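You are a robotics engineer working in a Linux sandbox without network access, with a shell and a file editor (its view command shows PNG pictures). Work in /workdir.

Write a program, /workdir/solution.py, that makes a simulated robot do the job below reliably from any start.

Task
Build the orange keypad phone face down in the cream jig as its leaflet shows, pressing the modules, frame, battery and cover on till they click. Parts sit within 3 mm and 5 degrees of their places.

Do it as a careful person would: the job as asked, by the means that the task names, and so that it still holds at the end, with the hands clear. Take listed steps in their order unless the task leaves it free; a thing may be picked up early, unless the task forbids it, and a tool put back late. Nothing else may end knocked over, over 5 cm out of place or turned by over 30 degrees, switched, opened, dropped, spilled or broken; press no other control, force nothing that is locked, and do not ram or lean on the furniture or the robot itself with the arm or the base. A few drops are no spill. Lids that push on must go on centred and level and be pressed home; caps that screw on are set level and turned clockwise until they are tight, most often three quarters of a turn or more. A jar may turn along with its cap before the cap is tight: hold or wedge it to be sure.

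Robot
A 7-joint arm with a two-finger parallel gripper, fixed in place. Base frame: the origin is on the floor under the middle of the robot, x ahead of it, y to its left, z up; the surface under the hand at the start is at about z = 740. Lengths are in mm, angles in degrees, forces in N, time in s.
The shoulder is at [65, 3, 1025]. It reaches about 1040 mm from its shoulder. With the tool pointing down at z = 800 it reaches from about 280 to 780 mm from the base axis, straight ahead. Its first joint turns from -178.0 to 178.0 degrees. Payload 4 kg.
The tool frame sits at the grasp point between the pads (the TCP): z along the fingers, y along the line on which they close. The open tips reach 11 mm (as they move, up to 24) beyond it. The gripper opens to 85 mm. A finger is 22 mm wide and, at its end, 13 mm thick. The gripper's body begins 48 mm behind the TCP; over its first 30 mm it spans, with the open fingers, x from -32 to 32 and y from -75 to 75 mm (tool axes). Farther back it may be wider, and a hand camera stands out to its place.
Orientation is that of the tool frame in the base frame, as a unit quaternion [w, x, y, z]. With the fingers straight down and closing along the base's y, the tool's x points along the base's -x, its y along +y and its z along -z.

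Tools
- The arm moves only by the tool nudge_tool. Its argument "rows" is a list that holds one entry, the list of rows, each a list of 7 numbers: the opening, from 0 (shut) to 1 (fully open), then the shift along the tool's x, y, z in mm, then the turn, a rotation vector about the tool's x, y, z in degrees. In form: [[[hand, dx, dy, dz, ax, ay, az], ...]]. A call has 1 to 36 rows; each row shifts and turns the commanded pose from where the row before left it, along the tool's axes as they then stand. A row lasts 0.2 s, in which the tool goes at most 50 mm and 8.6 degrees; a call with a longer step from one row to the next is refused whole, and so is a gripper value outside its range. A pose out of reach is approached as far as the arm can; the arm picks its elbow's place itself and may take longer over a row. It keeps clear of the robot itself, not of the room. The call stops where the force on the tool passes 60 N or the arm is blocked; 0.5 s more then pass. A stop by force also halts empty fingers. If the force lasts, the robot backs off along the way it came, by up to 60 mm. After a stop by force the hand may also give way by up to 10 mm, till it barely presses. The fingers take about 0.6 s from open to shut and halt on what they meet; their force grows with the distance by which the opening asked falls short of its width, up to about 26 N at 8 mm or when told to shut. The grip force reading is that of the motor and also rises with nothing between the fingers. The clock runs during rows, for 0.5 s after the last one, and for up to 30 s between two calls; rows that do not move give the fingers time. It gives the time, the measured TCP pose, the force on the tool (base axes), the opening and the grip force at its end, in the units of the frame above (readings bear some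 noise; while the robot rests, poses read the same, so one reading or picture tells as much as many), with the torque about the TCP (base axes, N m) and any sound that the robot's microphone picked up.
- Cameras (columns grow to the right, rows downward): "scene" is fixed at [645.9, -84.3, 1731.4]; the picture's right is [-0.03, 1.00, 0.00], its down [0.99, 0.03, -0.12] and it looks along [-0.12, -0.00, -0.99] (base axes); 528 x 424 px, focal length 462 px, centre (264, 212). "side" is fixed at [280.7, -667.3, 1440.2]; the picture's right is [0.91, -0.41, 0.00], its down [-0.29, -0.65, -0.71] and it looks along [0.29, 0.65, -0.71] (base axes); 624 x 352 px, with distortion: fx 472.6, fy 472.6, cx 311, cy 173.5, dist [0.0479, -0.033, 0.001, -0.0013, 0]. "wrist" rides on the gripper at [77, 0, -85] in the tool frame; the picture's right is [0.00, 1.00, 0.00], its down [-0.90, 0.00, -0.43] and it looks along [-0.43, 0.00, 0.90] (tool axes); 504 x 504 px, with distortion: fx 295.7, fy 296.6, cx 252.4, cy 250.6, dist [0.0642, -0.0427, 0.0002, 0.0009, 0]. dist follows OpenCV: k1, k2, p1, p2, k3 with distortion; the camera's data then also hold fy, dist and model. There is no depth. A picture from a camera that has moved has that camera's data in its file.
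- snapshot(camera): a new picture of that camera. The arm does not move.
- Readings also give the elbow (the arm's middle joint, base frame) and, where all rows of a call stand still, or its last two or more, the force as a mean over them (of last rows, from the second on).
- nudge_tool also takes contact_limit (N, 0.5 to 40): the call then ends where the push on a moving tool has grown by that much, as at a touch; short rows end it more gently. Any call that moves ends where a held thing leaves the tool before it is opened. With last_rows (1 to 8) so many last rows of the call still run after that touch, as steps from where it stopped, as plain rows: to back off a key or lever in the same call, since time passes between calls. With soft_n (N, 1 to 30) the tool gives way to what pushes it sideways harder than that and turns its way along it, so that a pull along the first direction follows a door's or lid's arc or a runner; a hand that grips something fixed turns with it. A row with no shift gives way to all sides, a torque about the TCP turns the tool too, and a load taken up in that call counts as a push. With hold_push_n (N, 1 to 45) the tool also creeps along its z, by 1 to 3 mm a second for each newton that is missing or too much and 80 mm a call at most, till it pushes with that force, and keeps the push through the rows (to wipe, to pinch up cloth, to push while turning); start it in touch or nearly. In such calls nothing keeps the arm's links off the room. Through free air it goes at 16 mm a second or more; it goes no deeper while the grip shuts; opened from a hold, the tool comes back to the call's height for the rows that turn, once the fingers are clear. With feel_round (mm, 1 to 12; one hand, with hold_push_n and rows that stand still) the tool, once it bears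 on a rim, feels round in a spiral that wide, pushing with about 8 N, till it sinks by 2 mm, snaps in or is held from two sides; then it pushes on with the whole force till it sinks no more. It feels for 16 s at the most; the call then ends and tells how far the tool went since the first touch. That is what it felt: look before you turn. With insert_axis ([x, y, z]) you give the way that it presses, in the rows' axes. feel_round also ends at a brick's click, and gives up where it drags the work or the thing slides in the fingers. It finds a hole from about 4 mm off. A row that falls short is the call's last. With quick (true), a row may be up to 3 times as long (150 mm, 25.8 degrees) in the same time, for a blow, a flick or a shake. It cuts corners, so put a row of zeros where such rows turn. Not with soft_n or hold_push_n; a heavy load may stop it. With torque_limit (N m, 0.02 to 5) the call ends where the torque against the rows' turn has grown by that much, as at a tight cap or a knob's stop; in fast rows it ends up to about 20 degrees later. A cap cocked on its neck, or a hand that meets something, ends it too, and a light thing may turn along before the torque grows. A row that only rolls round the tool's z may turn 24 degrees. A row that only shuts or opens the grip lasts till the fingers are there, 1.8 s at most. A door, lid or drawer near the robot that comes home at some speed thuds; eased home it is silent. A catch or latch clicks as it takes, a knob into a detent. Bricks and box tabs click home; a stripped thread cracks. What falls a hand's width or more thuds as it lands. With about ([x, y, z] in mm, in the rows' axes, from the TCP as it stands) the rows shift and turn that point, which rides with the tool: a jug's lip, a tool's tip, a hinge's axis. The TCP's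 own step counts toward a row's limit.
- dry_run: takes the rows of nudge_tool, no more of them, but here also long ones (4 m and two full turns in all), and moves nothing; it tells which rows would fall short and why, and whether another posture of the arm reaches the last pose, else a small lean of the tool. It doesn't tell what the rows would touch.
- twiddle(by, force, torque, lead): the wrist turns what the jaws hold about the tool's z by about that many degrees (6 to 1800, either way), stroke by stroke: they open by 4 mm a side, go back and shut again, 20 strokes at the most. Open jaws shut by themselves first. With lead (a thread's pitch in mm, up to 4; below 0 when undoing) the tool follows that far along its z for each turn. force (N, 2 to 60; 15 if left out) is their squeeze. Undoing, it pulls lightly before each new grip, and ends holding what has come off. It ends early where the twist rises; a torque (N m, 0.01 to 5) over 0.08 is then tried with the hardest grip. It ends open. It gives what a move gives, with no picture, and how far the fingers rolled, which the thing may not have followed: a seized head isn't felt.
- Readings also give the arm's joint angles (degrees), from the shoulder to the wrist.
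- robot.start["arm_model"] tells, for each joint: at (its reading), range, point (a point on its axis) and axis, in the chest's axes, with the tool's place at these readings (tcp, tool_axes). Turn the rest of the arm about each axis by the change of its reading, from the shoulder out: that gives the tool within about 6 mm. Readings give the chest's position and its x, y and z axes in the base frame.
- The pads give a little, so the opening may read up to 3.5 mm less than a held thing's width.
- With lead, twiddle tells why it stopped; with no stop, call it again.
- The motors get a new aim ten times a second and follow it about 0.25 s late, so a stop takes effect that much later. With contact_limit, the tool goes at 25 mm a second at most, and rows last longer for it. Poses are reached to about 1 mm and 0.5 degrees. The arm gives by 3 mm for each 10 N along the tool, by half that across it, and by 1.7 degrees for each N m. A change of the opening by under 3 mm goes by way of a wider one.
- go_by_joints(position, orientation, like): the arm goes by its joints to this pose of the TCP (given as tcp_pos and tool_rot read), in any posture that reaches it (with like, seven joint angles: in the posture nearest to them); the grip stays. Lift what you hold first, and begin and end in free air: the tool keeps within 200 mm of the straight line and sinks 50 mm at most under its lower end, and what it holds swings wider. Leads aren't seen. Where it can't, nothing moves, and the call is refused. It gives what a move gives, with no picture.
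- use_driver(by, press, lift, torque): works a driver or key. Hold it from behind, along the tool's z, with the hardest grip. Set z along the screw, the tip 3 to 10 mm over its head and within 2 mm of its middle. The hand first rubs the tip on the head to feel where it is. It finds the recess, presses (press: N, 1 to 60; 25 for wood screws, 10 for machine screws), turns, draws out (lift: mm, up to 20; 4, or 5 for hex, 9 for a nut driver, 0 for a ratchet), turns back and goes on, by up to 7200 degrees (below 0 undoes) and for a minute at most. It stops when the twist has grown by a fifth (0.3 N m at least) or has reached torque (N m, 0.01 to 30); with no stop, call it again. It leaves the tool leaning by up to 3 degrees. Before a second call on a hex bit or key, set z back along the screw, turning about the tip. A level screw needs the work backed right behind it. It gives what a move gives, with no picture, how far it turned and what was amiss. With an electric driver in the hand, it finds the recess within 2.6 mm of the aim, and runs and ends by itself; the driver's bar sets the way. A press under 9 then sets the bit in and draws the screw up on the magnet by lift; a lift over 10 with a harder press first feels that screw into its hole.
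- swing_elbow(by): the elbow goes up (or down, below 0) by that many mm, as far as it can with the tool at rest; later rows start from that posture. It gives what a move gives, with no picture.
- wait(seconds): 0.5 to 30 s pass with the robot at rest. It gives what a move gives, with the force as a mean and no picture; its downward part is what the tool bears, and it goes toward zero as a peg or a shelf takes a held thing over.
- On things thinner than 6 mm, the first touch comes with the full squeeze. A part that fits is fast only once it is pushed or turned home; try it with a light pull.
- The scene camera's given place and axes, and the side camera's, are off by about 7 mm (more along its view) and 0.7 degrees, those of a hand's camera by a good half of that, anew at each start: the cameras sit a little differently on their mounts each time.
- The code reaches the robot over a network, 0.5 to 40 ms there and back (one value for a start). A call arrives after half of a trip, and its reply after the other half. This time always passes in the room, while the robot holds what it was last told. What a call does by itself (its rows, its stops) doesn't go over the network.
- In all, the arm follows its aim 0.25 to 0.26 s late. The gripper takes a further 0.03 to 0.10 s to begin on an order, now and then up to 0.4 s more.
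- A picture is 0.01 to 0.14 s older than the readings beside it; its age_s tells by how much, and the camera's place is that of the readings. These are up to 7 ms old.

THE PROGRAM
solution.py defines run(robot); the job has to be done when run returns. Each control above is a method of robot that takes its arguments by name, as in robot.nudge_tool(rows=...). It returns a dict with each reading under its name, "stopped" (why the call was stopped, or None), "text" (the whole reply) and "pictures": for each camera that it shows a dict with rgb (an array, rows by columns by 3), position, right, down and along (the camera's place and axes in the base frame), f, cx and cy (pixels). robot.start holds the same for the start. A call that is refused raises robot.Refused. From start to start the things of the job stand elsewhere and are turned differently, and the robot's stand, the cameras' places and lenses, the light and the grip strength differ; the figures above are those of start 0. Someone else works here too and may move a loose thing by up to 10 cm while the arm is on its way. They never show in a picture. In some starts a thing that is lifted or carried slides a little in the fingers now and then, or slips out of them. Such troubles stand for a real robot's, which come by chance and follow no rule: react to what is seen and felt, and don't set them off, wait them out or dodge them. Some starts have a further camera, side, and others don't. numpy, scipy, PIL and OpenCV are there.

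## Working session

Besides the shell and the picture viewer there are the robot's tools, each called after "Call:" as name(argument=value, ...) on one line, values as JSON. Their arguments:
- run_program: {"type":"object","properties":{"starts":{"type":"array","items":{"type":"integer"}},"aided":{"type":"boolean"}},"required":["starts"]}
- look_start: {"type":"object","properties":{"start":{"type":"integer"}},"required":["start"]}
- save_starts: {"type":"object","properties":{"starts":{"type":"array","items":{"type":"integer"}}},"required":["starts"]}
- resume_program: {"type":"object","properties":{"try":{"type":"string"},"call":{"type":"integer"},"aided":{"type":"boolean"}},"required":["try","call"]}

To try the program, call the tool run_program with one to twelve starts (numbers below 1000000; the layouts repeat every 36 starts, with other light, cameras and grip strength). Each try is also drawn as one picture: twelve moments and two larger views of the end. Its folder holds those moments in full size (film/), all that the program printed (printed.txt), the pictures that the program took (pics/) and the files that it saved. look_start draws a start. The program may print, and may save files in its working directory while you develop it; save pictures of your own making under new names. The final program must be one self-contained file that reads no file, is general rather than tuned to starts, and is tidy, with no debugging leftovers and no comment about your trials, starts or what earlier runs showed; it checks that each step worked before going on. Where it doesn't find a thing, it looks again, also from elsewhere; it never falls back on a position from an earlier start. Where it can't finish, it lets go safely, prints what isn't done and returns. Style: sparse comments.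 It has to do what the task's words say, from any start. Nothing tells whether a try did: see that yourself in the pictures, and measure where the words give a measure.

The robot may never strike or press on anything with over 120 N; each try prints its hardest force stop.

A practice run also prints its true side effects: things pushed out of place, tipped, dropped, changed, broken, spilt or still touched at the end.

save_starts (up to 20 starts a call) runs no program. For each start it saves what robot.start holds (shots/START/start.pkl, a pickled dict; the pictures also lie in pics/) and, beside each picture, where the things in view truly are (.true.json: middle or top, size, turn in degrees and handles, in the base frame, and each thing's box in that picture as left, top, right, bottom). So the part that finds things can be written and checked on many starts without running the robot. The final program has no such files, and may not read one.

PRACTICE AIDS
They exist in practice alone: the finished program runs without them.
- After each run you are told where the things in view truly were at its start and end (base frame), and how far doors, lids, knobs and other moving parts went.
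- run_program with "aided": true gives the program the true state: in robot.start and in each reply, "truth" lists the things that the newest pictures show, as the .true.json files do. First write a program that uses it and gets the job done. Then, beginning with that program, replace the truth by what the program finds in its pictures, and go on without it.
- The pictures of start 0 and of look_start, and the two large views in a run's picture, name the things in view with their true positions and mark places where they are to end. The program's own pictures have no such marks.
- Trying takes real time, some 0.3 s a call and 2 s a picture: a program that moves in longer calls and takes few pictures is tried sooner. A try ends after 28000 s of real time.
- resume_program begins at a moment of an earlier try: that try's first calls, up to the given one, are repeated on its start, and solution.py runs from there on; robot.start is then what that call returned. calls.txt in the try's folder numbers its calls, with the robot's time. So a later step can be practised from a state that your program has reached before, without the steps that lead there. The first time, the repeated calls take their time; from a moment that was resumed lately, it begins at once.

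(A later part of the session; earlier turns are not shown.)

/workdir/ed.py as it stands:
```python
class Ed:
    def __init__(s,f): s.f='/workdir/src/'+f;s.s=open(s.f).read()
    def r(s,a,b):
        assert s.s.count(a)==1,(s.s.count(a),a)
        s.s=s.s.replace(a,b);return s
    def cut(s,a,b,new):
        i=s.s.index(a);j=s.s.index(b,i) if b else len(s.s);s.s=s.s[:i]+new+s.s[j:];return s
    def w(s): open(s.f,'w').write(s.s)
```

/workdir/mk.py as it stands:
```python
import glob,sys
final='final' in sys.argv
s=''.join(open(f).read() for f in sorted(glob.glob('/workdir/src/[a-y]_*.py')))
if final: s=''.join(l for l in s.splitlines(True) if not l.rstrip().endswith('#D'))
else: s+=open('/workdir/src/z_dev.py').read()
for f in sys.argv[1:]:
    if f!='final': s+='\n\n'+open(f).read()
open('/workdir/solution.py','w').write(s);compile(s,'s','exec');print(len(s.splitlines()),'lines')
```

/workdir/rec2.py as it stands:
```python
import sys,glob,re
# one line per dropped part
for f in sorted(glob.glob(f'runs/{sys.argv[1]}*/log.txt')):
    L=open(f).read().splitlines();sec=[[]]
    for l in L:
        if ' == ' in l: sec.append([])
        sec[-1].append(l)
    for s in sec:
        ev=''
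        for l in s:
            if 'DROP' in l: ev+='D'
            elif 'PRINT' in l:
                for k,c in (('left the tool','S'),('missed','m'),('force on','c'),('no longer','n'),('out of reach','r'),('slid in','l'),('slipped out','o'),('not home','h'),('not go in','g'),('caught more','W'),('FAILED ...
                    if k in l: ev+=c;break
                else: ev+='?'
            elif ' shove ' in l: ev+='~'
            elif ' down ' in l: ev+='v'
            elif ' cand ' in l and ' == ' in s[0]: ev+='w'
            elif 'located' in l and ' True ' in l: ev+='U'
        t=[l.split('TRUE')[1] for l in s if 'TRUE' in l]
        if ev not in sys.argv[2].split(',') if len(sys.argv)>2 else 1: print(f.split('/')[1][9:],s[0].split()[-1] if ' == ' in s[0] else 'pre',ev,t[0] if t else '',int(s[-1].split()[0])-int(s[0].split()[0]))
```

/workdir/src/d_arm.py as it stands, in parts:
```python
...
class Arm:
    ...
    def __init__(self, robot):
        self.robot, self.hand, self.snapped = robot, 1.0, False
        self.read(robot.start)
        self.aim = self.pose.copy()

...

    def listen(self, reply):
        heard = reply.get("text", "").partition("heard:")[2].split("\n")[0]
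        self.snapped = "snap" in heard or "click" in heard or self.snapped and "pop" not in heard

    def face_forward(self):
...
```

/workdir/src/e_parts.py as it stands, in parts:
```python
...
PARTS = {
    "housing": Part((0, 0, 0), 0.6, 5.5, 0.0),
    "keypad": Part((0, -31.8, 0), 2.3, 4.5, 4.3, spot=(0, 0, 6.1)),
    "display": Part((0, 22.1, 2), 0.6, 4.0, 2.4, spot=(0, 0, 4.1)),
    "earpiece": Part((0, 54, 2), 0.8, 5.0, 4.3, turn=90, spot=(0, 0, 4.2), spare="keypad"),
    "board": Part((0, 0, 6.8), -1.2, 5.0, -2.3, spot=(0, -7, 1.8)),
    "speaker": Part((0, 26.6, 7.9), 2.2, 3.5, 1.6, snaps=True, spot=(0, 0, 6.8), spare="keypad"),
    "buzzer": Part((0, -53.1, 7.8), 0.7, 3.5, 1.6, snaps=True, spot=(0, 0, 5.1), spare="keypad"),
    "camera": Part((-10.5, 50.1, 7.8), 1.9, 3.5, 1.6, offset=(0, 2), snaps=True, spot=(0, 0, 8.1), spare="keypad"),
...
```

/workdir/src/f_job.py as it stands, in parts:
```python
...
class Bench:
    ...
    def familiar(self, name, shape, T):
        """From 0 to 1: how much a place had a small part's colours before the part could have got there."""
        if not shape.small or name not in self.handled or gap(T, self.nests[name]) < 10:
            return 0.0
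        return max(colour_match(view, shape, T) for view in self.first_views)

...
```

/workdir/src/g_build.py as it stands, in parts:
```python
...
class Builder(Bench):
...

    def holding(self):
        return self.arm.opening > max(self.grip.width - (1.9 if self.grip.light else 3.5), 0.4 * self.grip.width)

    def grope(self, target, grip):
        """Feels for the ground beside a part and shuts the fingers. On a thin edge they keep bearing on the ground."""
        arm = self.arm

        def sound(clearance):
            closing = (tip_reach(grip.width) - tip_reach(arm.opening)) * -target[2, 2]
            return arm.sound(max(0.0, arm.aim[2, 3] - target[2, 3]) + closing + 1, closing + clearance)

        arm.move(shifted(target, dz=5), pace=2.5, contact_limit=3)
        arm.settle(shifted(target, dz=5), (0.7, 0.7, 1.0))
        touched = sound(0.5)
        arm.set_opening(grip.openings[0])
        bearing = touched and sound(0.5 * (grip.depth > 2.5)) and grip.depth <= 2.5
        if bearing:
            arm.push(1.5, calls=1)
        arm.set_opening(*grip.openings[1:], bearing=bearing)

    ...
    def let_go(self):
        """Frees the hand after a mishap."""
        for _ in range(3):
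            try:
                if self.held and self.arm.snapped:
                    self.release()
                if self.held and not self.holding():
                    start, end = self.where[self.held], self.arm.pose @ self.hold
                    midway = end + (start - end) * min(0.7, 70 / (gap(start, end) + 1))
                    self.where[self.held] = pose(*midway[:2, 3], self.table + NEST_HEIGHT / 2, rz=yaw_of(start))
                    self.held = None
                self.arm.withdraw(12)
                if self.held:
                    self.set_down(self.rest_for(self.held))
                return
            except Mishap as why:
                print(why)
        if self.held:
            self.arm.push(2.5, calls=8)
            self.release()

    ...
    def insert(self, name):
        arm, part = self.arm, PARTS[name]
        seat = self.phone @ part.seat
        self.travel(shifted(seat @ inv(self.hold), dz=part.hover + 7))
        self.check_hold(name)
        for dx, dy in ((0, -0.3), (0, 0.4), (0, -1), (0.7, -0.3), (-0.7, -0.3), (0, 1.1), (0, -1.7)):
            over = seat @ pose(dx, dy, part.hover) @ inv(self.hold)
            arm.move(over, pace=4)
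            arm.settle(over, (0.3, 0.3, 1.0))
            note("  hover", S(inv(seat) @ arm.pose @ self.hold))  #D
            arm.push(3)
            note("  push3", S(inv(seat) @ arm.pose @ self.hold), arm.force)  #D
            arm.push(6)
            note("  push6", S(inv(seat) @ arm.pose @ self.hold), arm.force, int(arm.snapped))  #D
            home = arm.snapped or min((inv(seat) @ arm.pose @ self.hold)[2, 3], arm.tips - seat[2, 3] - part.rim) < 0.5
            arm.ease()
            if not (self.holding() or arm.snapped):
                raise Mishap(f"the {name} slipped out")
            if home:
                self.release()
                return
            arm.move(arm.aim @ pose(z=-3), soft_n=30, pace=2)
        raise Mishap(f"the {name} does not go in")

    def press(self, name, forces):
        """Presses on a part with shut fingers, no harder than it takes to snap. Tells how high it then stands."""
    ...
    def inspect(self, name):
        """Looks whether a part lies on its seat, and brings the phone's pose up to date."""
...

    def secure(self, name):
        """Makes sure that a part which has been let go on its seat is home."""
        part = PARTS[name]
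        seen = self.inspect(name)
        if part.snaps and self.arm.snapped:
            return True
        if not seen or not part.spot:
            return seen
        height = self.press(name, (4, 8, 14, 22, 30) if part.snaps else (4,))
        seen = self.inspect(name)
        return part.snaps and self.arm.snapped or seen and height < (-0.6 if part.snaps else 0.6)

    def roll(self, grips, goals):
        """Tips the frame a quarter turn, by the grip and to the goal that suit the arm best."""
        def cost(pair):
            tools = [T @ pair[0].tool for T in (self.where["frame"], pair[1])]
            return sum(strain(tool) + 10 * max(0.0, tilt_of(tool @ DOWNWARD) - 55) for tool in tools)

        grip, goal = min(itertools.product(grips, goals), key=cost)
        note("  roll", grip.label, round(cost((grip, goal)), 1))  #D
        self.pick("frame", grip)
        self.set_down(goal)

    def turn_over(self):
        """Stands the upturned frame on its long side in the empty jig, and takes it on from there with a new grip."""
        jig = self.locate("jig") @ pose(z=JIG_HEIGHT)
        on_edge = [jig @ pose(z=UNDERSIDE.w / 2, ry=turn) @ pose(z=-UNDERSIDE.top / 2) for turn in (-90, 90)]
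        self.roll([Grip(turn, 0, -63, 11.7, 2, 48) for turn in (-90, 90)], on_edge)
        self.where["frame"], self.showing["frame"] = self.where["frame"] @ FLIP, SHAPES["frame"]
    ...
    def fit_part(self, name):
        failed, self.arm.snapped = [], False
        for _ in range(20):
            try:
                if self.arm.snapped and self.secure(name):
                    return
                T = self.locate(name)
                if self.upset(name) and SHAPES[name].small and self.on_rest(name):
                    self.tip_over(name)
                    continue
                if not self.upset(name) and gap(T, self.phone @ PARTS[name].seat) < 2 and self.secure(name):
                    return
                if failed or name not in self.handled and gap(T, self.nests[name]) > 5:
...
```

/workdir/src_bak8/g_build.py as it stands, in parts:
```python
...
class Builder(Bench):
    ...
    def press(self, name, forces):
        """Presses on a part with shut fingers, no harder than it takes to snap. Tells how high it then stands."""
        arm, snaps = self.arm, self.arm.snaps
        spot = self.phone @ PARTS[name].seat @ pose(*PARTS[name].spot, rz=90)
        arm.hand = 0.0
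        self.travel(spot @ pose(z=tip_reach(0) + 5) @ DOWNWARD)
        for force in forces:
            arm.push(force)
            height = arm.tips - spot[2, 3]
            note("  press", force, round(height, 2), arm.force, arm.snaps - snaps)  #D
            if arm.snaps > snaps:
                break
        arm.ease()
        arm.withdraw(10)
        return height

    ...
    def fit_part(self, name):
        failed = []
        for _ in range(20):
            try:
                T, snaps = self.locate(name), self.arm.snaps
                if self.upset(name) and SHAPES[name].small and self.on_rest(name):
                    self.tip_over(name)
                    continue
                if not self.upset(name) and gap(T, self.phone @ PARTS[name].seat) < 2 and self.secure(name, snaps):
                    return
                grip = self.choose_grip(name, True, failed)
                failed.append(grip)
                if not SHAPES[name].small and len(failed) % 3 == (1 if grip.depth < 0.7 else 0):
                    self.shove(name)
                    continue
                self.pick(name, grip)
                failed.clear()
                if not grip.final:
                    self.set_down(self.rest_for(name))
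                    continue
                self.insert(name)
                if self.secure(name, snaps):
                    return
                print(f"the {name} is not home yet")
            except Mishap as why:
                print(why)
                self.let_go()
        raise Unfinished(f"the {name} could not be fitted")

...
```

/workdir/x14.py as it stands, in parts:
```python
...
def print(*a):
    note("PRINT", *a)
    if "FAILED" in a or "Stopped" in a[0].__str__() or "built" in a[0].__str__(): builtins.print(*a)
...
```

```bash
cd /workdir && sed -n '186,215p' runs/037_start98/log.txt | cut -c1-150; grep -l "pop" runs/*/log.txt; awk '/== camera/,/== lamp/' runs/037_start98/log.txt >/dev/null; sed -n '510,520p' runs/037_start98/calls.txt
```

```text
 492 p066   stereo (722.04 -140.83 750.30 | 0.0 0.0 -84.33) 0.86 (720.79 -142.98 745.20 | 0.0 0.0 -84.32) 0.74
 492 p066   measured camera 1 (722.04 -140.83 750.30 | 0.0 0.0 -84.33) 0.86 0.95 0 False
 492 p066   stereo (720.26 -144.47 739.39 | 0.0 0.0 3.41) 0.69 (720.53 -144.40 740.20 | 0.0 0.0 3.46) 0.65
 492 p066   measured camera 2 (720.53 -144.40 740.20 | 0.0 0.0 3.46) 0.65 0.97 0 True
 492 p066   located camera False (721.92 -141.07 752.20 | 0.0 0.0 -84.54)
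 492 p066   grip (0, 0.0, 2.0, 1.9, 11.7, 0.0, 0.0) True cost 0.0 bite 3.6
 495 p067   before (-0.25 0.05 0.00 | 0.0 0.0 -0.00) 1.0
 500 p067   shut 12.1 [-0.01 -0.02 -0.09] [-0.49 -0.4   0.08]
 505 p068   hold (-0.30 0.13 0.00 | 0.0 -0.0 0.00) 0.83 12.1
 510 p068   hover (0.16 -0.48 4.00 | 0.1 -0.1 -0.09)
 511 p068     ! ['heard: snap'] None [715.8  45.3 782. ] 12.1
 512 p068   push3 (0.06 -0.08 -0.01 | 0.3 -0.1 0.02) [0.56 0.4  2.87]
 513 p068   push6 (0.06 0.12 -0.11 | 0.3 -0.1 -0.09) [-0.38 -0.22  5.17] 1
 516 p068     ! ['heard: pop'] None [715.3  45.5 782.1] 16.9
 521 p069   inspect (0.22 -0.12 0.00 | 0.0 0.0 -0.17) 0.87 0.39
 521 p069   base board (-0.23 0.12 0.00 | 0.0 0.0 -0.38) 0.86
 521 p069 == lamp
 527 p071   stereo (721.28 -192.94 752.38 | 0.0 0.0 -89.68) 0.98 (721.24 -192.98 752.20 | 0.0 0.0 -89.68) 0.97
 527 p071   measured lamp 0 (721.24 -192.98 752.20 | 0.0 0.0 -89.68) 0.97 0.97 1.0 False
 527 p071   stereo (721.26 -193.08 751.25 | 0.0 0.0 -89.68) 0.68 (721.54 -192.70 752.20 | 0.0 0.0 -89.68) 0.62
 527 p071   measured lamp 1 (721.54 -192.70 752.20 | 0.0 0.0 -89.68) 0.62 0.74 0 False
 527 p071   stereo (719.40 -190.72 742.09 | 0.0 0.0 -179.01) 0.55 (718.68 -191.01 740.20 | 0.0 0.0 177.41) 0.5
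 527 p071   measured lamp 2 (718.68 -191.01 740.20 | 0.0 0.0 177.41) 0.5 0.67 0 True
 527 p071   located lamp False (721.24 -192.98 752.20 | 0.0 0.0 -89.68)
 527 p071   grip (-55, 3.3, 2.3, 2.8, 13.3, 0.0, 0.0) True cost 0.6 bite 5.0
 531 p072   before (-0.25 0.13 0.00 | 0.0 0.0 -0.00) 1.0
 542 p072   shut 13.8 [-0.14 -0.11  0.06] [-0.43 -0.15 -0.13]
 547 p073   hold (-0.08 0.14 0.00 | 0.0 -0.0 0.00) 0.79 13.8
 557 p073   hover (0.16 -0.06 3.30 | 0.0 0.0 -0.11)
 558 p073     ! ['heard: snap'] None [717.   21.5 783. ] 13.8
runs/022_start37/log.txt
runs/022_start39/log.txt
runs/022_start47/log.txt
runs/022_start48/log.txt
runs/022_start54/log.txt
runs/025_start57/log.txt
runs/025_start66/log.txt
runs/028_start31/log.txt
runs/028_start39/log.txt
runs/028_start53/log.txt
runs/028_start62/log.txt
runs/028_start64/log.txt
runs/037_start115/log.txt
runs/037_start98/log.txt
510 876.6 s nudge_tool
511 878.3 s nudge_tool
512 880.0 s nudge_tool
513 881.7 s nudge_tool
514 884.2 s nudge_tool
515 884.9 s nudge_tool
516 887.0 s nudge_tool
517 888.1 s nudge_tool
518 889.4 s nudge_tool
519 892.9 s nudge_tool
520 893.9 s wait
```

```bash
cd /workdir && for f in $(grep -l "pop" runs/*/log.txt); do awk -v f=$f '/ == /{p=$NF} /heard.*pop/{print f, p, $0}' $f; done | cut -c1-150; echo; for f in runs/028_start31 runs/028_start53 runs/028_start64; do grep -B4 -A4 "heard.*pop" $f/log.txt | cut -c1-130; echo; done
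```

```text
runs/022_start37/log.txt buzzer  681 p079     ! ['heard: pop'] None [511.9  84.1 781.9] 23.0
runs/022_start39/log.txt speaker  398 p051     ! ['heard: pop'] None [590.2  84.6 782.1] 28.9
runs/022_start47/log.txt cover  657 p084     ! ['heard: pop'] None [565.9 -64.5 793.5] 0.0
runs/022_start48/log.txt speaker  398 p051     ! ['heard: pop'] None [591.3 -14.3 781.9] 23.9
runs/022_start54/log.txt speaker  361 p051     ! ['heard: pop'] None [692.   34.4 781.7] 23.7
runs/025_start57/log.txt camera  473 p062     ! ['heard: pop'] None [666.1 -53.1 782. ] 16.9
runs/025_start66/log.txt cover  625 p086     ! ['heard: pop'] None [565.1 -65.4 786.6] 56.0
runs/028_start31/log.txt frame  600 p072     ! ['heard: pop'] None [563.9  83.9 780. ] 56.1
runs/028_start39/log.txt frame  561 p073     ! ['heard: pop'] None [545.7  85.5 780.3] 56.0
runs/028_start53/log.txt buzzer  475 p057     ! ['heard: pop'] None [561.7 -65.1 786. ] 0.0
runs/028_start62/log.txt camera  679 p083     ! ['heard: pop'] None [716.1  45.3 781.9] 16.0
runs/028_start64/log.txt frame  579 p072     ! ['heard: pop'] None [665.2 -15.2 780.7] 56.1
runs/037_start115/log.txt lamp  756 p100     ! ['heard: pop'] None [ 586.9 -163.5  781.7] 13.9
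runs/037_start98/log.txt camera  516 p068     ! ['heard: pop'] None [715.3  45.5 782.1] 16.9

 596 p072   hover (0.12 -0.41 6.76 | 0.0 -0.0 -0.26)
 598 p072     ! ['heard: snap'] None [564.2  84.2 779.4] 56.1
 598 p072   push3 (-0.13 -0.01 0.16 | 0.0 -0.1 -0.37) [1.5  1.16 2.93]
 599 p072   push6 (-0.08 0.09 0.06 | 0.0 -0.2 -0.37) [1.51 1.27 5.37] 1
 600 p072     ! ['heard: pop'] None [563.9  83.9 780. ] 56.1
 607 p073   inspect (-0.23 0.58 0.00 | 0.0 0.0 -0.23) 0.84 0.8
 607 p073   base frame (-0.22 0.58 0.00 | 0.0 0.0 -0.23) 0.84
 607 p073 == battery
 613 p075   stereo (554.52 -153.24 752.39 | 0.0 0.1 -88.65) 0.88 (554.50 -153.28 752.30 | 0.0 0.0 -88.68) 0.86

 471 p057   inspect (0.44 1.73 0.00 | 0.0 0.0 1.26) 0.69 0.42
 471 p057   base board (0.67 -1.04 0.00 | 0.0 0.0 -0.33) 0.79
 473 p057     ! ['heard: snap'] None [561.9 -65.3 785.4] 0.0
 474 p057   press 4 0.4 [-0.9   0.05  3.86] 1
 475 p057     ! ['heard: pop'] None [561.7 -65.1 786. ] 0.0
 481 p058   inspect (-0.13 -0.71 0.00 | 0.0 0.0 -4.88) 0.65 0.52
 481 p058   base board (-0.04 -0.01 0.00 | 0.0 0.0 0.09) 0.78
 481 p058 == camera
 487 p060   stereo (698.97 -214.92 753.33 | 0.0 0.0 -88.68) 0.88 (698.50 -215.27 752.20 | 0.0 0.0 -89.36) 0.76

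 575 p072   hover (-0.25 -0.52 6.81 | -0.3 0.1 -0.10)
 576 p072     ! ['heard: snap'] None [665.8 -15.3 780. ] 56.1
 577 p072   push3 (0.76 -0.52 0.81 | -0.1 -0.1 -0.10) [-0.22 -0.08  3.37]
 578 p072   push6 (0.81 -0.47 0.71 | -0.2 -0.2 -0.10) [-0.78  0.03  5.12] 1
 579 p072     ! ['heard: pop'] None [665.2 -15.2 780.7] 56.1
 586 p073   inspect (0.09 -0.85 0.00 | 0.0 0.0 -0.03) 0.74 0.7
 586 p073   base frame (0.09 -0.86 0.00 | 0.0 0.0 -0.02) 0.75
 586 p073 == battery
 592 p075   stereo (649.31 -245.59 752.28 | 0.2 0.1 -82.35) 0.86 (649.21 -245.66 752.00 | 0.0 0.0 -82.40) 0.86
```

```bash
cd /workdir && python - <<'E'
import pickle
for i in (68,69,73):
    d=pickle.load(open('/workdir/runs/037_start98/%03d.pkl'%i,'rb'))
    for t in d['truth']:
        if 'camera' in t['name'] or 'speaker' in t['name']: print(i,t)
E
for f in 022_start47 025_start66 022_start48 022_start54 028_start39; do echo $f; grep -B5 -A3 "heard.*pop" runs/$f/log.txt | cut -c1-130; done; for f in $(grep -l "pop" runs/*/log.txt); do echo $f $(awk '/ == /{p=$NF} /heard/{s=$0; sub(/.*heard: /,"",s); sub(/[^a-z, ].*/,"",s); printf "%s:%s ", p, s}' $f); done
```

```text
68 {'name': 'round loudspeaker', 'centre': [691.0, 35.0, 759.0], 'size': [24.0, 24.0, 7.0], 'yaw': -92.0, 'tilt': 0, 'foot_top_z': [756.0, 763.0]}
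68 {'name': 'camera block', 'centre': [713.0, 46.0, 771.0], 'size': [12.0, 12.0, 8.0], 'yaw': -89.0, 'tilt': 0, 'foot_top_z': [766.0, 775.0]}
69 {'name': 'round loudspeaker', 'centre': [691.0, 35.0, 759.0], 'size': [24.0, 24.0, 7.0], 'yaw': -92.0, 'tilt': 0, 'foot_top_z': [756.0, 763.0]}
69 {'name': 'camera block', 'centre': [714.0, 45.0, 760.0], 'size': [12.0, 12.0, 8.0], 'yaw': -90.0, 'tilt': 0, 'foot_top_z': [756.0, 764.0]}
73 {'name': 'round loudspeaker', 'centre': [691.0, 35.0, 759.0], 'size': [24.0, 24.0, 7.0], 'yaw': -92.0, 'tilt': 0, 'foot_top_z': [756.0, 763.0]}
73 {'name': 'camera block', 'centre': [714.0, 45.0, 760.0], 'size': [12.0, 12.0, 8.0], 'yaw': -90.0, 'tilt': 0, 'foot_top_z': [756.0, 764.0]}
022_start47
 645 p083   push6 (0.10 -0.24 -0.00 | -0.1 -0.2 0.01) [-1.2   0.18  5.27] 0
 653 p084   inspect (-0.23 0.19 0.00 | 0.0 0.0 -0.97) 0.89 0.72
 653 p084   base cover (-0.23 0.19 0.00 | 0.0 0.0 -0.97) 0.89
 655 p084     ! ['heard: snap'] None [565.9 -64.6 793.4] 0.0
 656 p084   press 4 -0.3 [-1.31 -0.05  4.03] 1
 657 p084     ! ['heard: pop'] None [565.9 -64.5 793.5] 0.0
 663 p085   inspect (0.11 -0.22 0.00 | 0.0 0.0 0.28) 0.93 0.72
 663 p085   base cover (0.11 -0.22 0.00 | 0.0 0.0 0.28) 0.93
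 663 p085 PRINT The phone is built.
025_start66
 590 p086   hold (0.11 -0.62 0.00 | 0.0 0.0 0.08) 0.86 56.0
 590 p086   hold free (0.06 0.17 0.16 | 0.4 0.0 -0.10) 0.86
 622 p086   hover (0.23 -0.81 4.40 | -0.3 0.1 -0.00)
 623 p086     ! ['heard: snap'] None [565.  -65.3 786.8] 56.0
 624 p086   push3 (0.50 -0.31 -0.60 | -0.3 0.5 -0.00) [0.79 0.4  2.91]
 625 p086     ! ['heard: pop'] None [565.1 -65.4 786.6] 56.0
 625 p086   push6 (0.50 -0.17 -0.70 | -0.2 0.5 -0.00) [-0.33  0.25  5.63] 1
 633 p087   inspect (0.48 -0.21 0.00 | 0.0 0.0 0.30) 0.91 0.53
 633 p087   base cover (0.48 -0.21 0.00 | 0.0 0.0 0.30) 0.91
022_start48
 359 p051   hold (-0.01 -0.33 0.00 | 0.0 0.0 -0.00) 0.8 23.9
 393 p051   hover (-0.51 -0.19 3.80 | -0.1 0.5 -0.28)
 395 p051   push3 (-0.36 0.06 0.20 | 0.0 0.3 -0.28) [-0.53 -0.52  3.37]
 396 p051   push6 (-0.36 0.11 0.10 | 0.1 0.3 -0.28) [-0.57 -0.53  5.22] 0
 397 p051     ! ['heard: snap'] None [591.2 -14.3 781.9] 23.9
 398 p051     ! ['heard: pop'] None [591.3 -14.3 781.9] 23.9
 399 p051     ! ['heard: snap'] None [591.2 -14.3 781.8] 28.7
 404 p052   inspect (0.12 -0.53 0.00 | 0.0 0.0 0.00) 1.0 0.91
 404 p052   base board (-0.25 -0.34 0.00 | 0.0 0.0 -0.08) 0.77
022_start54
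 355 p051   hold (-0.18 0.16 0.00 | 0.0 0.0 0.00) 0.86 23.7
 357 p051   hover (-0.09 -0.23 4.00 | 0.2 -0.1 -0.48)
 358 p051     ! ['heard: snap'] None [692.   34.4 781.6] 23.7
 359 p051   push3 (0.01 -0.13 -0.10 | 0.2 -0.1 -0.48) [-0.57 -0.07  2.99]
 360 p051   push6 (0.01 -0.13 -0.10 | 0.2 -0.1 -0.48) [-1.59 -0.03  5.47] 1
 361 p051     ! ['heard: pop'] None [692.   34.4 781.7] 23.7
 368 p052   inspect (0.32 0.31 0.00 | 0.0 0.0 0.00) 1.0 0.92
 368 p052   base board (0.01 0.28 0.00 | 0.0 0.0 0.02) 0.85
 368 p052 == buzzer
028_start39
 551 p073   hold free (0.00 0.02 -0.56 | 0.6 0.0 -0.01) 0.85
 557 p073   hover (-0.13 -0.22 6.60 | -0.3 -0.1 0.28)
 558 p073     ! ['heard: snap'] None [545.5  84.9 779.7] 56.0
 559 p073   push3 (0.06 -0.42 0.50 | -0.3 0.1 0.28) [-0.55 -0.46  2.62]
 560 p073   push6 (0.06 -0.42 0.50 | -0.3 0.1 0.28) [-1.55 -1.75  5.35] 1
 561 p073     ! ['heard: pop'] None [545.7  85.5 780.3] 56.0
 568 p074   inspect (-0.18 -0.30 0.00 | 0.0 0.0 -0.19) 0.84 0.56
 568 p074   base frame (-0.18 -0.30 0.00 | 0.0 0.0 -0.19) 0.84
 568 p074 == battery
runs/022_start37/log.txt speaker:snap buzzer:snap buzzer:pop camera:snap lamp:snap frame:snap battery:snap cover:snap
runs/022_start39/log.txt speaker:snap speaker:pop buzzer:snap camera:snap lamp:snap frame:snap battery:snap cover:snap
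runs/022_start47/log.txt speaker:snap buzzer:snap camera:snap lamp:snap frame:snap battery:snap cover:snap cover:pop
runs/022_start48/log.txt speaker:snap speaker:pop speaker:snap buzzer:snap camera:snap lamp:snap frame:snap battery:snap cover:snap
runs/022_start54/log.txt speaker:snap speaker:pop buzzer:snap camera:snap lamp:snap frame:snap battery:snap cover:snap
runs/025_start57/log.txt speaker:snap buzzer:snap camera:snap camera:pop lamp:snap frame:snap battery:snap cover:snap
runs/025_start66/log.txt speaker:snap buzzer:snap camera:snap lamp:snap frame:snap battery:snap cover:snap cover:pop
runs/028_start31/log.txt speaker:snap buzzer:snap camera:snap lamp:snap frame:snap frame:pop battery:snap cover:snap, snap
runs/028_start39/log.txt speaker:snap buzzer:snap camera:snap lamp:snap frame:snap frame:pop battery:snap cover:snap, snap
runs/028_start53/log.txt speaker:snap buzzer:snap buzzer:pop camera:snap lamp:snap frame:snap battery:snap
runs/028_start62/log.txt speaker:snap buzzer:snap camera:snap camera:pop lamp:snap frame:snap battery:snap cover:snap
runs/028_start64/log.txt speaker:snap buzzer:snap camera:snap lamp:snap frame:snap frame:pop battery:snap cover:snap, snap
runs/037_start115/log.txt speaker:snap buzzer:snap camera:snap lamp:snap lamp:pop
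runs/037_start98/log.txt speaker:snap buzzer:snap camera:snap camera:pop lamp:snap frame:snap battery:snap cover:snap
```

```bash
cd /workdir && for f in runs/0{22,25,28,37}*/log.txt; do echo $(grep -c "phone is built" $f) $(grep -o "heard: [a-z, ]*" $f | grep -o snap | wc -l) $(grep -o "heard: [a-z, ]*" $f | grep -o pop | wc -l); done | sort | uniq -c; python - <<'E'
from ed import Ed
e=Ed('d_arm.py')
e.r('''        self.snapped = "snap" in heard or "click" in heard or self.snapped and "pop" not in heard
''','''        self.snaps += heard.count("snap") + heard.count("click")
        self.pops += heard.count("pop")
''')
e.r('''    def listen(self, reply):
''','''    def listen(self, reply):
        """A catch snaps as it takes, and pops if it comes undone."""
''')
e.r("self.robot, self.hand, self.snapped = robot, 1.0, False","self.robot, self.hand, self.snaps, self.pops = robot, 1.0, 0, 0")
e.w()
e=Ed('f_job.py')
e.r('''        """From 0 to 1: how much a place had a small part's colours before the part could have got there."""
        if not shape.small or name not in''','''        """From 0 to 1: how dark a place was before a dark module could have got there."""
        if shape.faces[0].colour != "dark" or name not in''')
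e.w()
e=Ed('g_build.py')
e.r('''    def holding(self):''','''    def open_catches(self, name):
        """How many catches do not hold yet, among the parts up to this one."""
        return sum(PARTS[other].snaps for other in (*self.fitted, name)) - self.arm.snaps + self.arm.pops

    def latched(self, name):
        return PARTS[name].snaps and self.open_catches(name) <= 0

    def holding(self):''')
e.r("if self.held and self.arm.snapped:","if self.held and self.latched(self.held):")
e.r("arm.force, int(arm.snapped))  #D\n            home = arm.snapped or","arm.force, self.open_catches(name))  #D\n            home = self.latched(name) or")
e.r("if not (self.holding() or arm.snapped):","if not (self.holding() or self.latched(name)):")
e.r('''        arm = self.arm
        spot =''','''        arm, snaps = self.arm, self.arm.snaps
        spot =''')
e.r('''arm.force, int(arm.snapped))  #D
            if arm.snapped:''','''arm.force, arm.snaps - snaps, name)  #D
            if arm.snaps > snaps:''')
e.cut('''    def secure(self, name):''','''    def roll(''','''    def secure(self, name):
        """Makes sure that a part which has been let go on its seat is home, and that no catch has come undone."""
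        part, arm, snaps = PARTS[name], self.arm, self.arm.snaps
        seen = self.inspect(name)
        if self.latched(name) or not seen or not part.spot:
            return seen or self.latched(name)
        if not part.snaps:
            return self.press(name, (4,)) < 0.6 and self.inspect(name)
        height = self.press(name, (4, 8, 14, 22, 30))
        if arm.snaps > snaps:
            return self.secure(name) if arm.pops < 12 else False
        if height > -0.6:
            return False
        for other in self.exposed(name):
            self.press(other, (4, 8))
            if arm.snaps > snaps:
                return self.secure(name)
        print(f"the {name} is down, but a catch was not heard to take")
        arm.snaps += self.open_catches(name)
        return self.inspect(name)

    def exposed(self, name):
        """The earlier parts with catches that the fingers can still reach."""
        if name in ("frame", "cover"):
            return []
        return ["frame"] if name == "battery" else [other for other in reversed(self.fitted) if PARTS[other].snaps]

''')
e.r('''        failed, self.arm.snapped = [], False
''','''        failed = []
''')
e.r("if self.arm.snapped and self.secure(name):","if self.latched(name) and self.secure(name):")
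e.w()
E
python mk.py; grep -n "snapped" src/*.py
```

```text
      4 0 0 0
      2 0 1 0
      1 0 4 1
      1 0 6 1
     28 1 7 0
      8 1 7 1
      4 1 8 1
1610 lines
```

```bash
cd /workdir && python - <<'E'
from ed import Ed
e=Ed('g_build.py')
e.cut('''    def secure(self, name):''','''    def exposed(''','''    def secure(self, name):
        """Makes sure that a part which has been let go on its seat is home, and that no catch has come undone."""
        part, arm = PARTS[name], self.arm
        seen = self.inspect(name)
        if not part.snaps:
            return seen and (not part.spot or self.press(name, (4,)) < 0.6 and self.inspect(name))
        for _ in range(8):
            if self.latched(name) or not seen:
                break
            snaps = arm.snaps
            if self.press(name, (4, 8, 14, 22, 30)) > -0.45 and arm.snaps == snaps:
                break
            for other in self.exposed(name):
                if arm.snaps == snaps:
                    self.press(other, (4, 8))
            if arm.snaps == snaps:
                print(f"the {name} is pressed right down, but a catch was not heard to take")
                arm.snaps += self.open_catches(name)
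            seen = self.inspect(name)
        return self.latched(name)

''')
e.w()
e=Ed('e_parts.py')
e.r("spot=(0, 0, 5.1)","spot=(0, 0, 5.5)")
e.w()
E
python mk.py x10.py
```

```text
1662 lines
```

Call:
run_program(starts=[157,159,142,146], aided=true)

```text
start 157: the program ran to its end; ended at 3686 s after 2166 calls; force stops 0; side effects: none; picture: runs/038_start157/film.png
truly, at the start (base frame, mm): front housing middle [571.0, 243.0, 757.0], turned -92.0 degrees; rubber keypad middle [551.0, -105.0, 755.0], turned -75.0 degrees; display module middle [568.0, -183.0, 754.0], turned -82.0 degrees; earpiece middle [680.0, -61.0, 754.0], turned -73.0 degrees; main board middle [567.0, 153.0, 754.0], turned -94.0 degrees; round loudspeaker middle [624.0, -89.0, 755.0], turned -78.0 degrees; camera block middle [721.0, -109.0, 756.0], turned -72.0 degrees; torch lamp middle [732.0, -160.0, 756.0], turned -78.0 degrees; buzzer motor middle [728.0, -51.0, 755.0], turned -83.0 degrees; middle frame middle [765.0, 225.0, 757.0], turned 76.0 degrees; block battery middle [651.0, -165.0, 757.0], turned -74.0 degrees; battery cover middle [727.0, 148.0, 754.0], turned -92.0 degrees; push button middle [555.0, 405.0, 757.0], turned -90.0 degrees; port bung middle [521.0, 439.0, 757.0], turned -87.0 degrees; charge display middle [589.0, 443.0, 757.0], turned -94.0 degrees; fittings board middle [555.0, 465.0, 746.0], turned -90.0 degrees
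truly, at the end (base frame, mm): front housing middle [615.0, 35.0, 753.0], turned -90.0 degrees; rubber keypad middle [583.0, 35.0, 751.0], turned -90.0 degrees; display module middle [637.0, 35.0, 752.0], turned -90.0 degrees; earpiece middle [669.0, 35.0, 752.0], turned -90.0 degrees; main board middle [615.0, 35.0, 756.0], turned -90.0 degrees; round loudspeaker middle [641.0, 35.0, 759.0], turned -94.0 degrees; camera block middle [665.0, 46.0, 760.0], turned 90.0 degrees; torch lamp middle [665.0, 25.0, 760.0], turned 141.0 degrees; buzzer motor middle [562.0, 35.0, 759.0], turned 91.0 degrees; middle frame middle [615.0, 35.0, 760.0], turned -90.0 degrees; block battery middle [651.0, -166.0, 757.0], turned 106.0 degrees; battery cover middle [615.0, 35.0, 767.0], turned -90.0 degrees; module board middle [652.0, -124.0, 746.0], turned -78.0 degrees; shell board middle [649.0, 195.0, 746.0], turned -92.0 degrees; push button middle [555.0, 405.0, 757.0], turned -90.0 degrees; power bank sleeve middle [735.0, 395.0, 781.0], turned -87.0 degrees
FAILED the battery is nowhere to be seen
built

start 159: the program ran to its end; ended at 2829 s after 1695 calls; force stops 0; side effects: none; picture: runs/038_start159/film.png
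truly, at the start (base frame, mm): front housing middle [576.0, 240.0, 757.0], turned -92.0 degrees; rubber keypad middle [595.0, -124.0, 755.0], turned -79.0 degrees; display module middle [606.0, -203.0, 754.0], turned -86.0 degrees; earpiece middle [726.0, -90.0, 754.0], turned -77.0 degrees; main board middle [572.0, 150.0, 754.0], turned -94.0 degrees; round loudspeaker middle [669.0, -114.0, 755.0], turned -82.0 degrees; camera block middle [764.0, -141.0, 756.0], turned -76.0 degrees; torch lamp middle [771.0, -192.0, 756.0], turned -82.0 degrees; buzzer motor middle [776.0, -83.0, 755.0], turned -87.0 degrees; middle frame middle [732.0, 284.0, 753.0], turned 91.0 degrees; block battery middle [690.0, -191.0, 757.0], turned -78.0 degrees; battery cover middle [732.0, 143.0, 754.0], turned -92.0 degrees; module board middle [694.0, -150.0, 746.0], turned -82.0 degrees; shell board middle [654.0, 192.0, 746.0], turned -92.0 degrees
truly, at the end (base frame, mm): front housing middle [615.0, 35.0, 753.0], turned -90.0 degrees; rubber keypad middle [583.0, 35.0, 751.0], turned -90.0 degrees; display module middle [637.0, 34.0, 752.0], turned -90.0 degrees; main board middle [615.0, 35.0, 756.0], turned -90.0 degrees; round loudspeaker middle [641.0, 35.0, 759.0], turned -100.0 degrees; camera block middle [665.0, 45.0, 760.0], turned -90.0 degrees; torch lamp middle [665.0, 24.0, 760.0], turned -94.0 degrees; middle frame middle [615.0, 35.0, 760.0], turned -91.0 degrees; block battery middle [597.0, 35.0, 763.0], turned -91.0 degrees; battery cover middle [615.0, 35.0, 767.0], turned -91.0 degrees; shell board middle [652.0, 197.0, 746.0], turned -91.0 degrees; module board middle [695.0, -150.0, 746.0], turned -82.0 degrees; push button middle [555.0, 405.0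, 757.0], turned -90.0 degrees; keypad phone leaflet middle [967.0, -8.0, 873.0], turned -89.0 degrees; power bank sleeve middle [735.0, 395.0, 781.0], turned -87.0 degrees; port bung middle [521.0, 439.0, 757.0], turned -87.0 degrees
built

start 142: the program ran to its end; ended at 2639 s after 1599 calls; force stops 0; side effects: none; picture: runs/038_start142/film.png
truly, at the start (base frame, mm): front housing middle [504.0, 206.0, 757.0], turned -85.0 degrees; rubber keypad middle [481.0, -162.0, 755.0], turned -80.0 degrees; display module middle [490.0, -242.0, 754.0], turned -87.0 degrees; earpiece middle [613.0, -131.0, 754.0], turned -78.0 degrees; main board middle [512.0, 116.0, 754.0], turned -87.0 degrees; round loudspeaker middle [555.0, -153.0, 755.0], turned -83.0 degrees; camera block middle [649.0, -182.0, 756.0], turned -77.0 degrees; torch lamp middle [656.0, -234.0, 756.0], turned -83.0 degrees; buzzer motor middle [663.0, -125.0, 755.0], turned -88.0 degrees; middle frame middle [462.0, -9.0, 754.0], turned 118.0 degrees; block battery middle [575.0, -232.0, 757.0], turned -79.0 degrees; battery cover middle [671.0, 131.0, 754.0], turned -85.0 degrees; module board middle [580.0, -191.0, 746.0], turned -83.0 degrees
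truly, at the end (base frame, mm): front housing middle [565.0, -15.0, 753.0], turned -90.0 degrees; rubber keypad middle [533.0, -15.0, 751.0], turned -90.0 degrees; display module middle [587.0, -15.0, 752.0], turned -90.0 degrees; earpiece middle [619.0, -15.0, 752.0], turned -90.0 degrees; main board middle [564.0, -15.0, 756.0], turned -90.0 degrees; round loudspeaker middle [591.0, -15.0, 759.0], turned 144.0 degrees; camera block middle [614.0, -3.0, 760.0], turned -90.0 degrees; torch lamp middle [614.0, -24.0, 760.0], turned -87.0 degrees; buzzer motor middle [511.0, -15.0, 759.0], turned 91.0 degrees; middle frame middle [565.0, -15.0, 760.0], turned -90.0 degrees; block battery middle [547.0, -15.0, 763.0], turned -90.0 degrees; battery cover middle [565.0, -15.0, 767.0], turned -90.0 degrees; module board middle [580.0, -191.0, 746.0], turned -83.0 degrees; shell board middle [591.0, 168.0, 746.0], turned -84.0 degrees; power bank sleeve middle [685.0, 345.0, 781.0], turned -87.0 degrees; port bung middle [471.0, 389.0, 757.0], turned -87.0 degrees
built

start 146: the program ran to its end; ended at 1431 s after 821 calls; force stops 0; side effects: none; picture: runs/038_start146/film.png
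truly, at the start (base frame, mm): front housing middle [591.0, 239.0, 757.0], turned -91.0 degrees; rubber keypad middle [611.0, -90.0, 755.0], turned -81.0 degrees; display module middle [619.0, -169.0, 754.0], turned -88.0 degrees; earpiece middle [744.0, -61.0, 754.0], turned -79.0 degrees; main board middle [588.0, 149.0, 754.0], turned -93.0 degrees; round loudspeaker middle [686.0, -82.0, 755.0], turned -84.0 degrees; camera block middle [779.0, -113.0, 756.0], turned -78.0 degrees; torch lamp middle [784.0, -165.0, 756.0], turned -84.0 degrees; buzzer motor middle [794.0, -56.0, 755.0], turned -89.0 degrees; middle frame middle [759.0, 268.0, 757.0], turned -1.0 degrees; block battery middle [704.0, -161.0, 757.0], turned -80.0 degrees; battery cover middle [748.0, 145.0, 754.0], turned -91.0 degrees; port bung middle [571.0, 439.0, 757.0], turned -87.0 degrees; push button middle [605.0, 405.0, 757.0], turned -90.0 degrees
truly, at the end (base frame, mm): front housing middle [665.0, 35.0, 753.0], turned -90.0 degrees; rubber keypad middle [633.0, 35.0, 751.0], turned -90.0 degrees; display module middle [687.0, 36.0, 752.0], turned -90.0 degrees; earpiece middle [719.0, 35.0, 752.0], turned -90.0 degrees; main board middle [573.0, 107.0, 748.0], turned -90.0 degrees; round loudspeaker middle [686.0, -82.0, 755.0], turned -84.0 degrees; camera block middle [779.0, -113.0, 756.0], turned -78.0 degrees; torch lamp middle [784.0, -165.0, 756.0], turned -84.0 degrees; buzzer motor middle [794.0, -56.0, 755.0], turned -89.0 degrees; middle frame middle [754.0, 236.0, 755.0], turned -91.0 degrees; block battery middle [704.0, -161.0, 757.0], turned -80.0 degrees; battery cover middle [750.0, 146.0, 753.0], turned -91.0 degrees; shell board middle [671.0, 192.0,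 746.0], turned -91.0 degrees; module board middle [710.0, -120.0, 746.0], turned -84.0 degrees; push button middle [605.0, 405.0, 757.0], turned -90.0 degrees; port bung middle [571.0, 439.0, 757.0], turned -87.0 degrees
FAILED the board could not be fitted
Stopped: the board could not be fitted
```

```bash
cd /workdir && ls && wc -l src/*.py && python rec2.py 038 ''
```

```text
P1.pkl
ba.py
base.py
cases12.pk
det.py
dev.py
drops.py
ed.py
frames.pk
geo.py
kin.py
mk.py
moved.py
moved2.py
off.py
orth.py
ov.py
p
pics
rec.py
rec2.py
runs
sec.py
shots
show.py
solution.py
src
src_bak5
src_bak6
src_bak7
src_bak8
st.py
start0
stats.py
t.py
t1.py
t10.py
t11.py
t12.py
t13.py
t14.py
t15.py
t16.py
t17.py
t2.pk
t2.py
t3.py
t4.py
t5.py
t6.py
t7.py
t7b.py
t7c.py
t8.py
t9.py
tab.py
tune.py
under.pk
v
x1.py
x10.py
x11.py
x12.py
x13.py
x14.py
x2.py
x3.py
x4.py
x5.py
x6.py
x7.py
x8.py
x9.py
   61 src/a_head.py
  146 src/b_shapes.py
  149 src/c_view.py
  202 src/c_w_search.py
  174 src/d_arm.py
  124 src/e_parts.py
  282 src/f_job.py
  453 src/g_build.py
   19 src/z_dev.py
 1610 total
142 pre v  61
142 housing Dlvv  [527.0, 117.0, 760.0] -86.0 0 [755.0, 765.0] 132
142 keypad Dv  [517.0, -75.0, 748.0] -81.0 14 [739.0, 757.0] 106
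142 display Dv  [543.0, -132.0, 756.0] -85.0 27 [745.0, 767.0] 115
142 earpiece Dv  [615.0, -110.0, 747.0] -84.0 0 [745.0, 749.0] 112
142 board DSS~v  [529.0, 70.0, 746.0] -82.0 9 [740.0, 752.0] 182
142 speaker DwUvwUvUv  [579.0, -89.0, 743.0] 91.0 180 [740.0, 747.0] 211
142 buzzer Dv  [546.0, -72.0, 743.0] 29.0 0 [740.0, 745.0] 120
142 camera Dv  [642.0, -141.0, 749.0] -86.0 0 [745.0, 753.0] 113
142 lamp Dv  [642.0, -169.0, 749.0] -80.0 0 [745.0, 753.0] 87
142 frame D  [665.0, 219.0, 755.0] -85.0 3 [745.0, 766.0] 81
142 battery D  [558.0, -140.0, 756.0] -87.0 19 [745.0, 767.0] 57
142 cover mm~Dmv  [644.0, 82.0, 748.0] -86.0 12 [740.0, 757.0] 200
146 pre Sv  76
146 housing D  [593.0, 234.0, 757.0] -91.0 0 [752.0, 762.0] 51
146 keypad D  [616.0, -63.0, 752.0] -82.0 13 [744.0, 760.0] 66
146 display D  [642.0, -98.0, 752.0] -88.0 12 [745.0, 759.0] 103
146 earpiece Dv  [737.0, -38.0, 747.0] -82.0 0 [745.0, 749.0] 98
146 board DSmm~~m~~m~~m~~c~~m~ FAIL  [591.0, 146.0, 754.0] -93.0 0 [752.0, 755.0] 404
157 pre Sv  87
157 housing Dv  [586.0, 181.0, 757.0] -94.0 16 [745.0, 770.0] 95
157 keypad D  [552.0, -105.0, 755.0] -75.0 0 [752.0, 758.0] 65
157 display D  [568.0, -183.0, 754.0] -81.0 0 [752.0, 756.0] 74
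157 earpiece DwUvUvv  [669.0, -55.0, 749.0] -101.0 90 [745.0, 753.0] 162
157 board D  [567.0, 153.0, 754.0] -95.0 0 [752.0, 755.0] 75
157 speaker D  [626.0, -80.0, 755.0] -79.0 0 [752.0, 759.0] 81
157 buzzer DvSnnnv  [601.0, -25.0, 743.0] 154.0 0 [740.0, 745.0] 209
157 camera DUvUv  [649.0, -28.0, 746.0] -83.0 90 [740.0, 752.0] 136
157 lamp DwUvwwUv  [505.0, -18.0, 747.0] 177.0 90 [737.0, 757.0] 235
157 frame D  [690.0, 170.0, 759.0] -91.0 7 [745.0, 773.0] 85
157 battery DvwvwvwvwvwvSwwwlSwwvwlvwwww FAIL  [635.0, -109.0, 754.0] 104.0 167 [745.0, 763.0] 747
157 cover Dm?  [730.0, 148.0, 753.0] -93.0 1 [749.0, 756.0] 93
159 pre mvv  113
159 housing Dv  [607.0, 76.0, 754.0] -91.0 11 [744.0, 765.0] 97
159 keypad D  [583.0, 24.0, 755.0] -87.0 8 [748.0, 762.0] 71
159 display Dv  [614.0, -150.0, 751.0] -88.0 11 [745.0, 758.0] 148
159 earpiece Dwvv  [675.0, 18.0, 754.0] -82.0 23 [750.0, 758.0] 175
159 board Dv  [583.0, 126.0, 752.0] -71.0 14 [740.0, 765.0] 131
159 speaker Dnv  [668.0, -100.0, 753.0] -89.0 29 [744.0, 763.0] 139
159 buzzer Dv  [732.0, -58.0, 747.0] -86.0 32 [740.0, 754.0] 116
159 camera DwwwwUvUvwUv  [716.0, -40.0, 744.0] 92.0 180 [740.0, 748.0] 325
159 lamp Dv  [642.0, -140.0, 749.0] -84.0 0 [745.0, 753.0] 108
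159 frame D  [690.0, 156.0, 759.0] -89.0 7 [745.0, 773.0] 52
159 battery D  [665.0, -133.0, 754.0] -86.0 15 [745.0, 764.0] 65
159 cover Dmm~  [665.0, 83.0, 758.0] -89.0 22 [745.0, 772.0] 133
```

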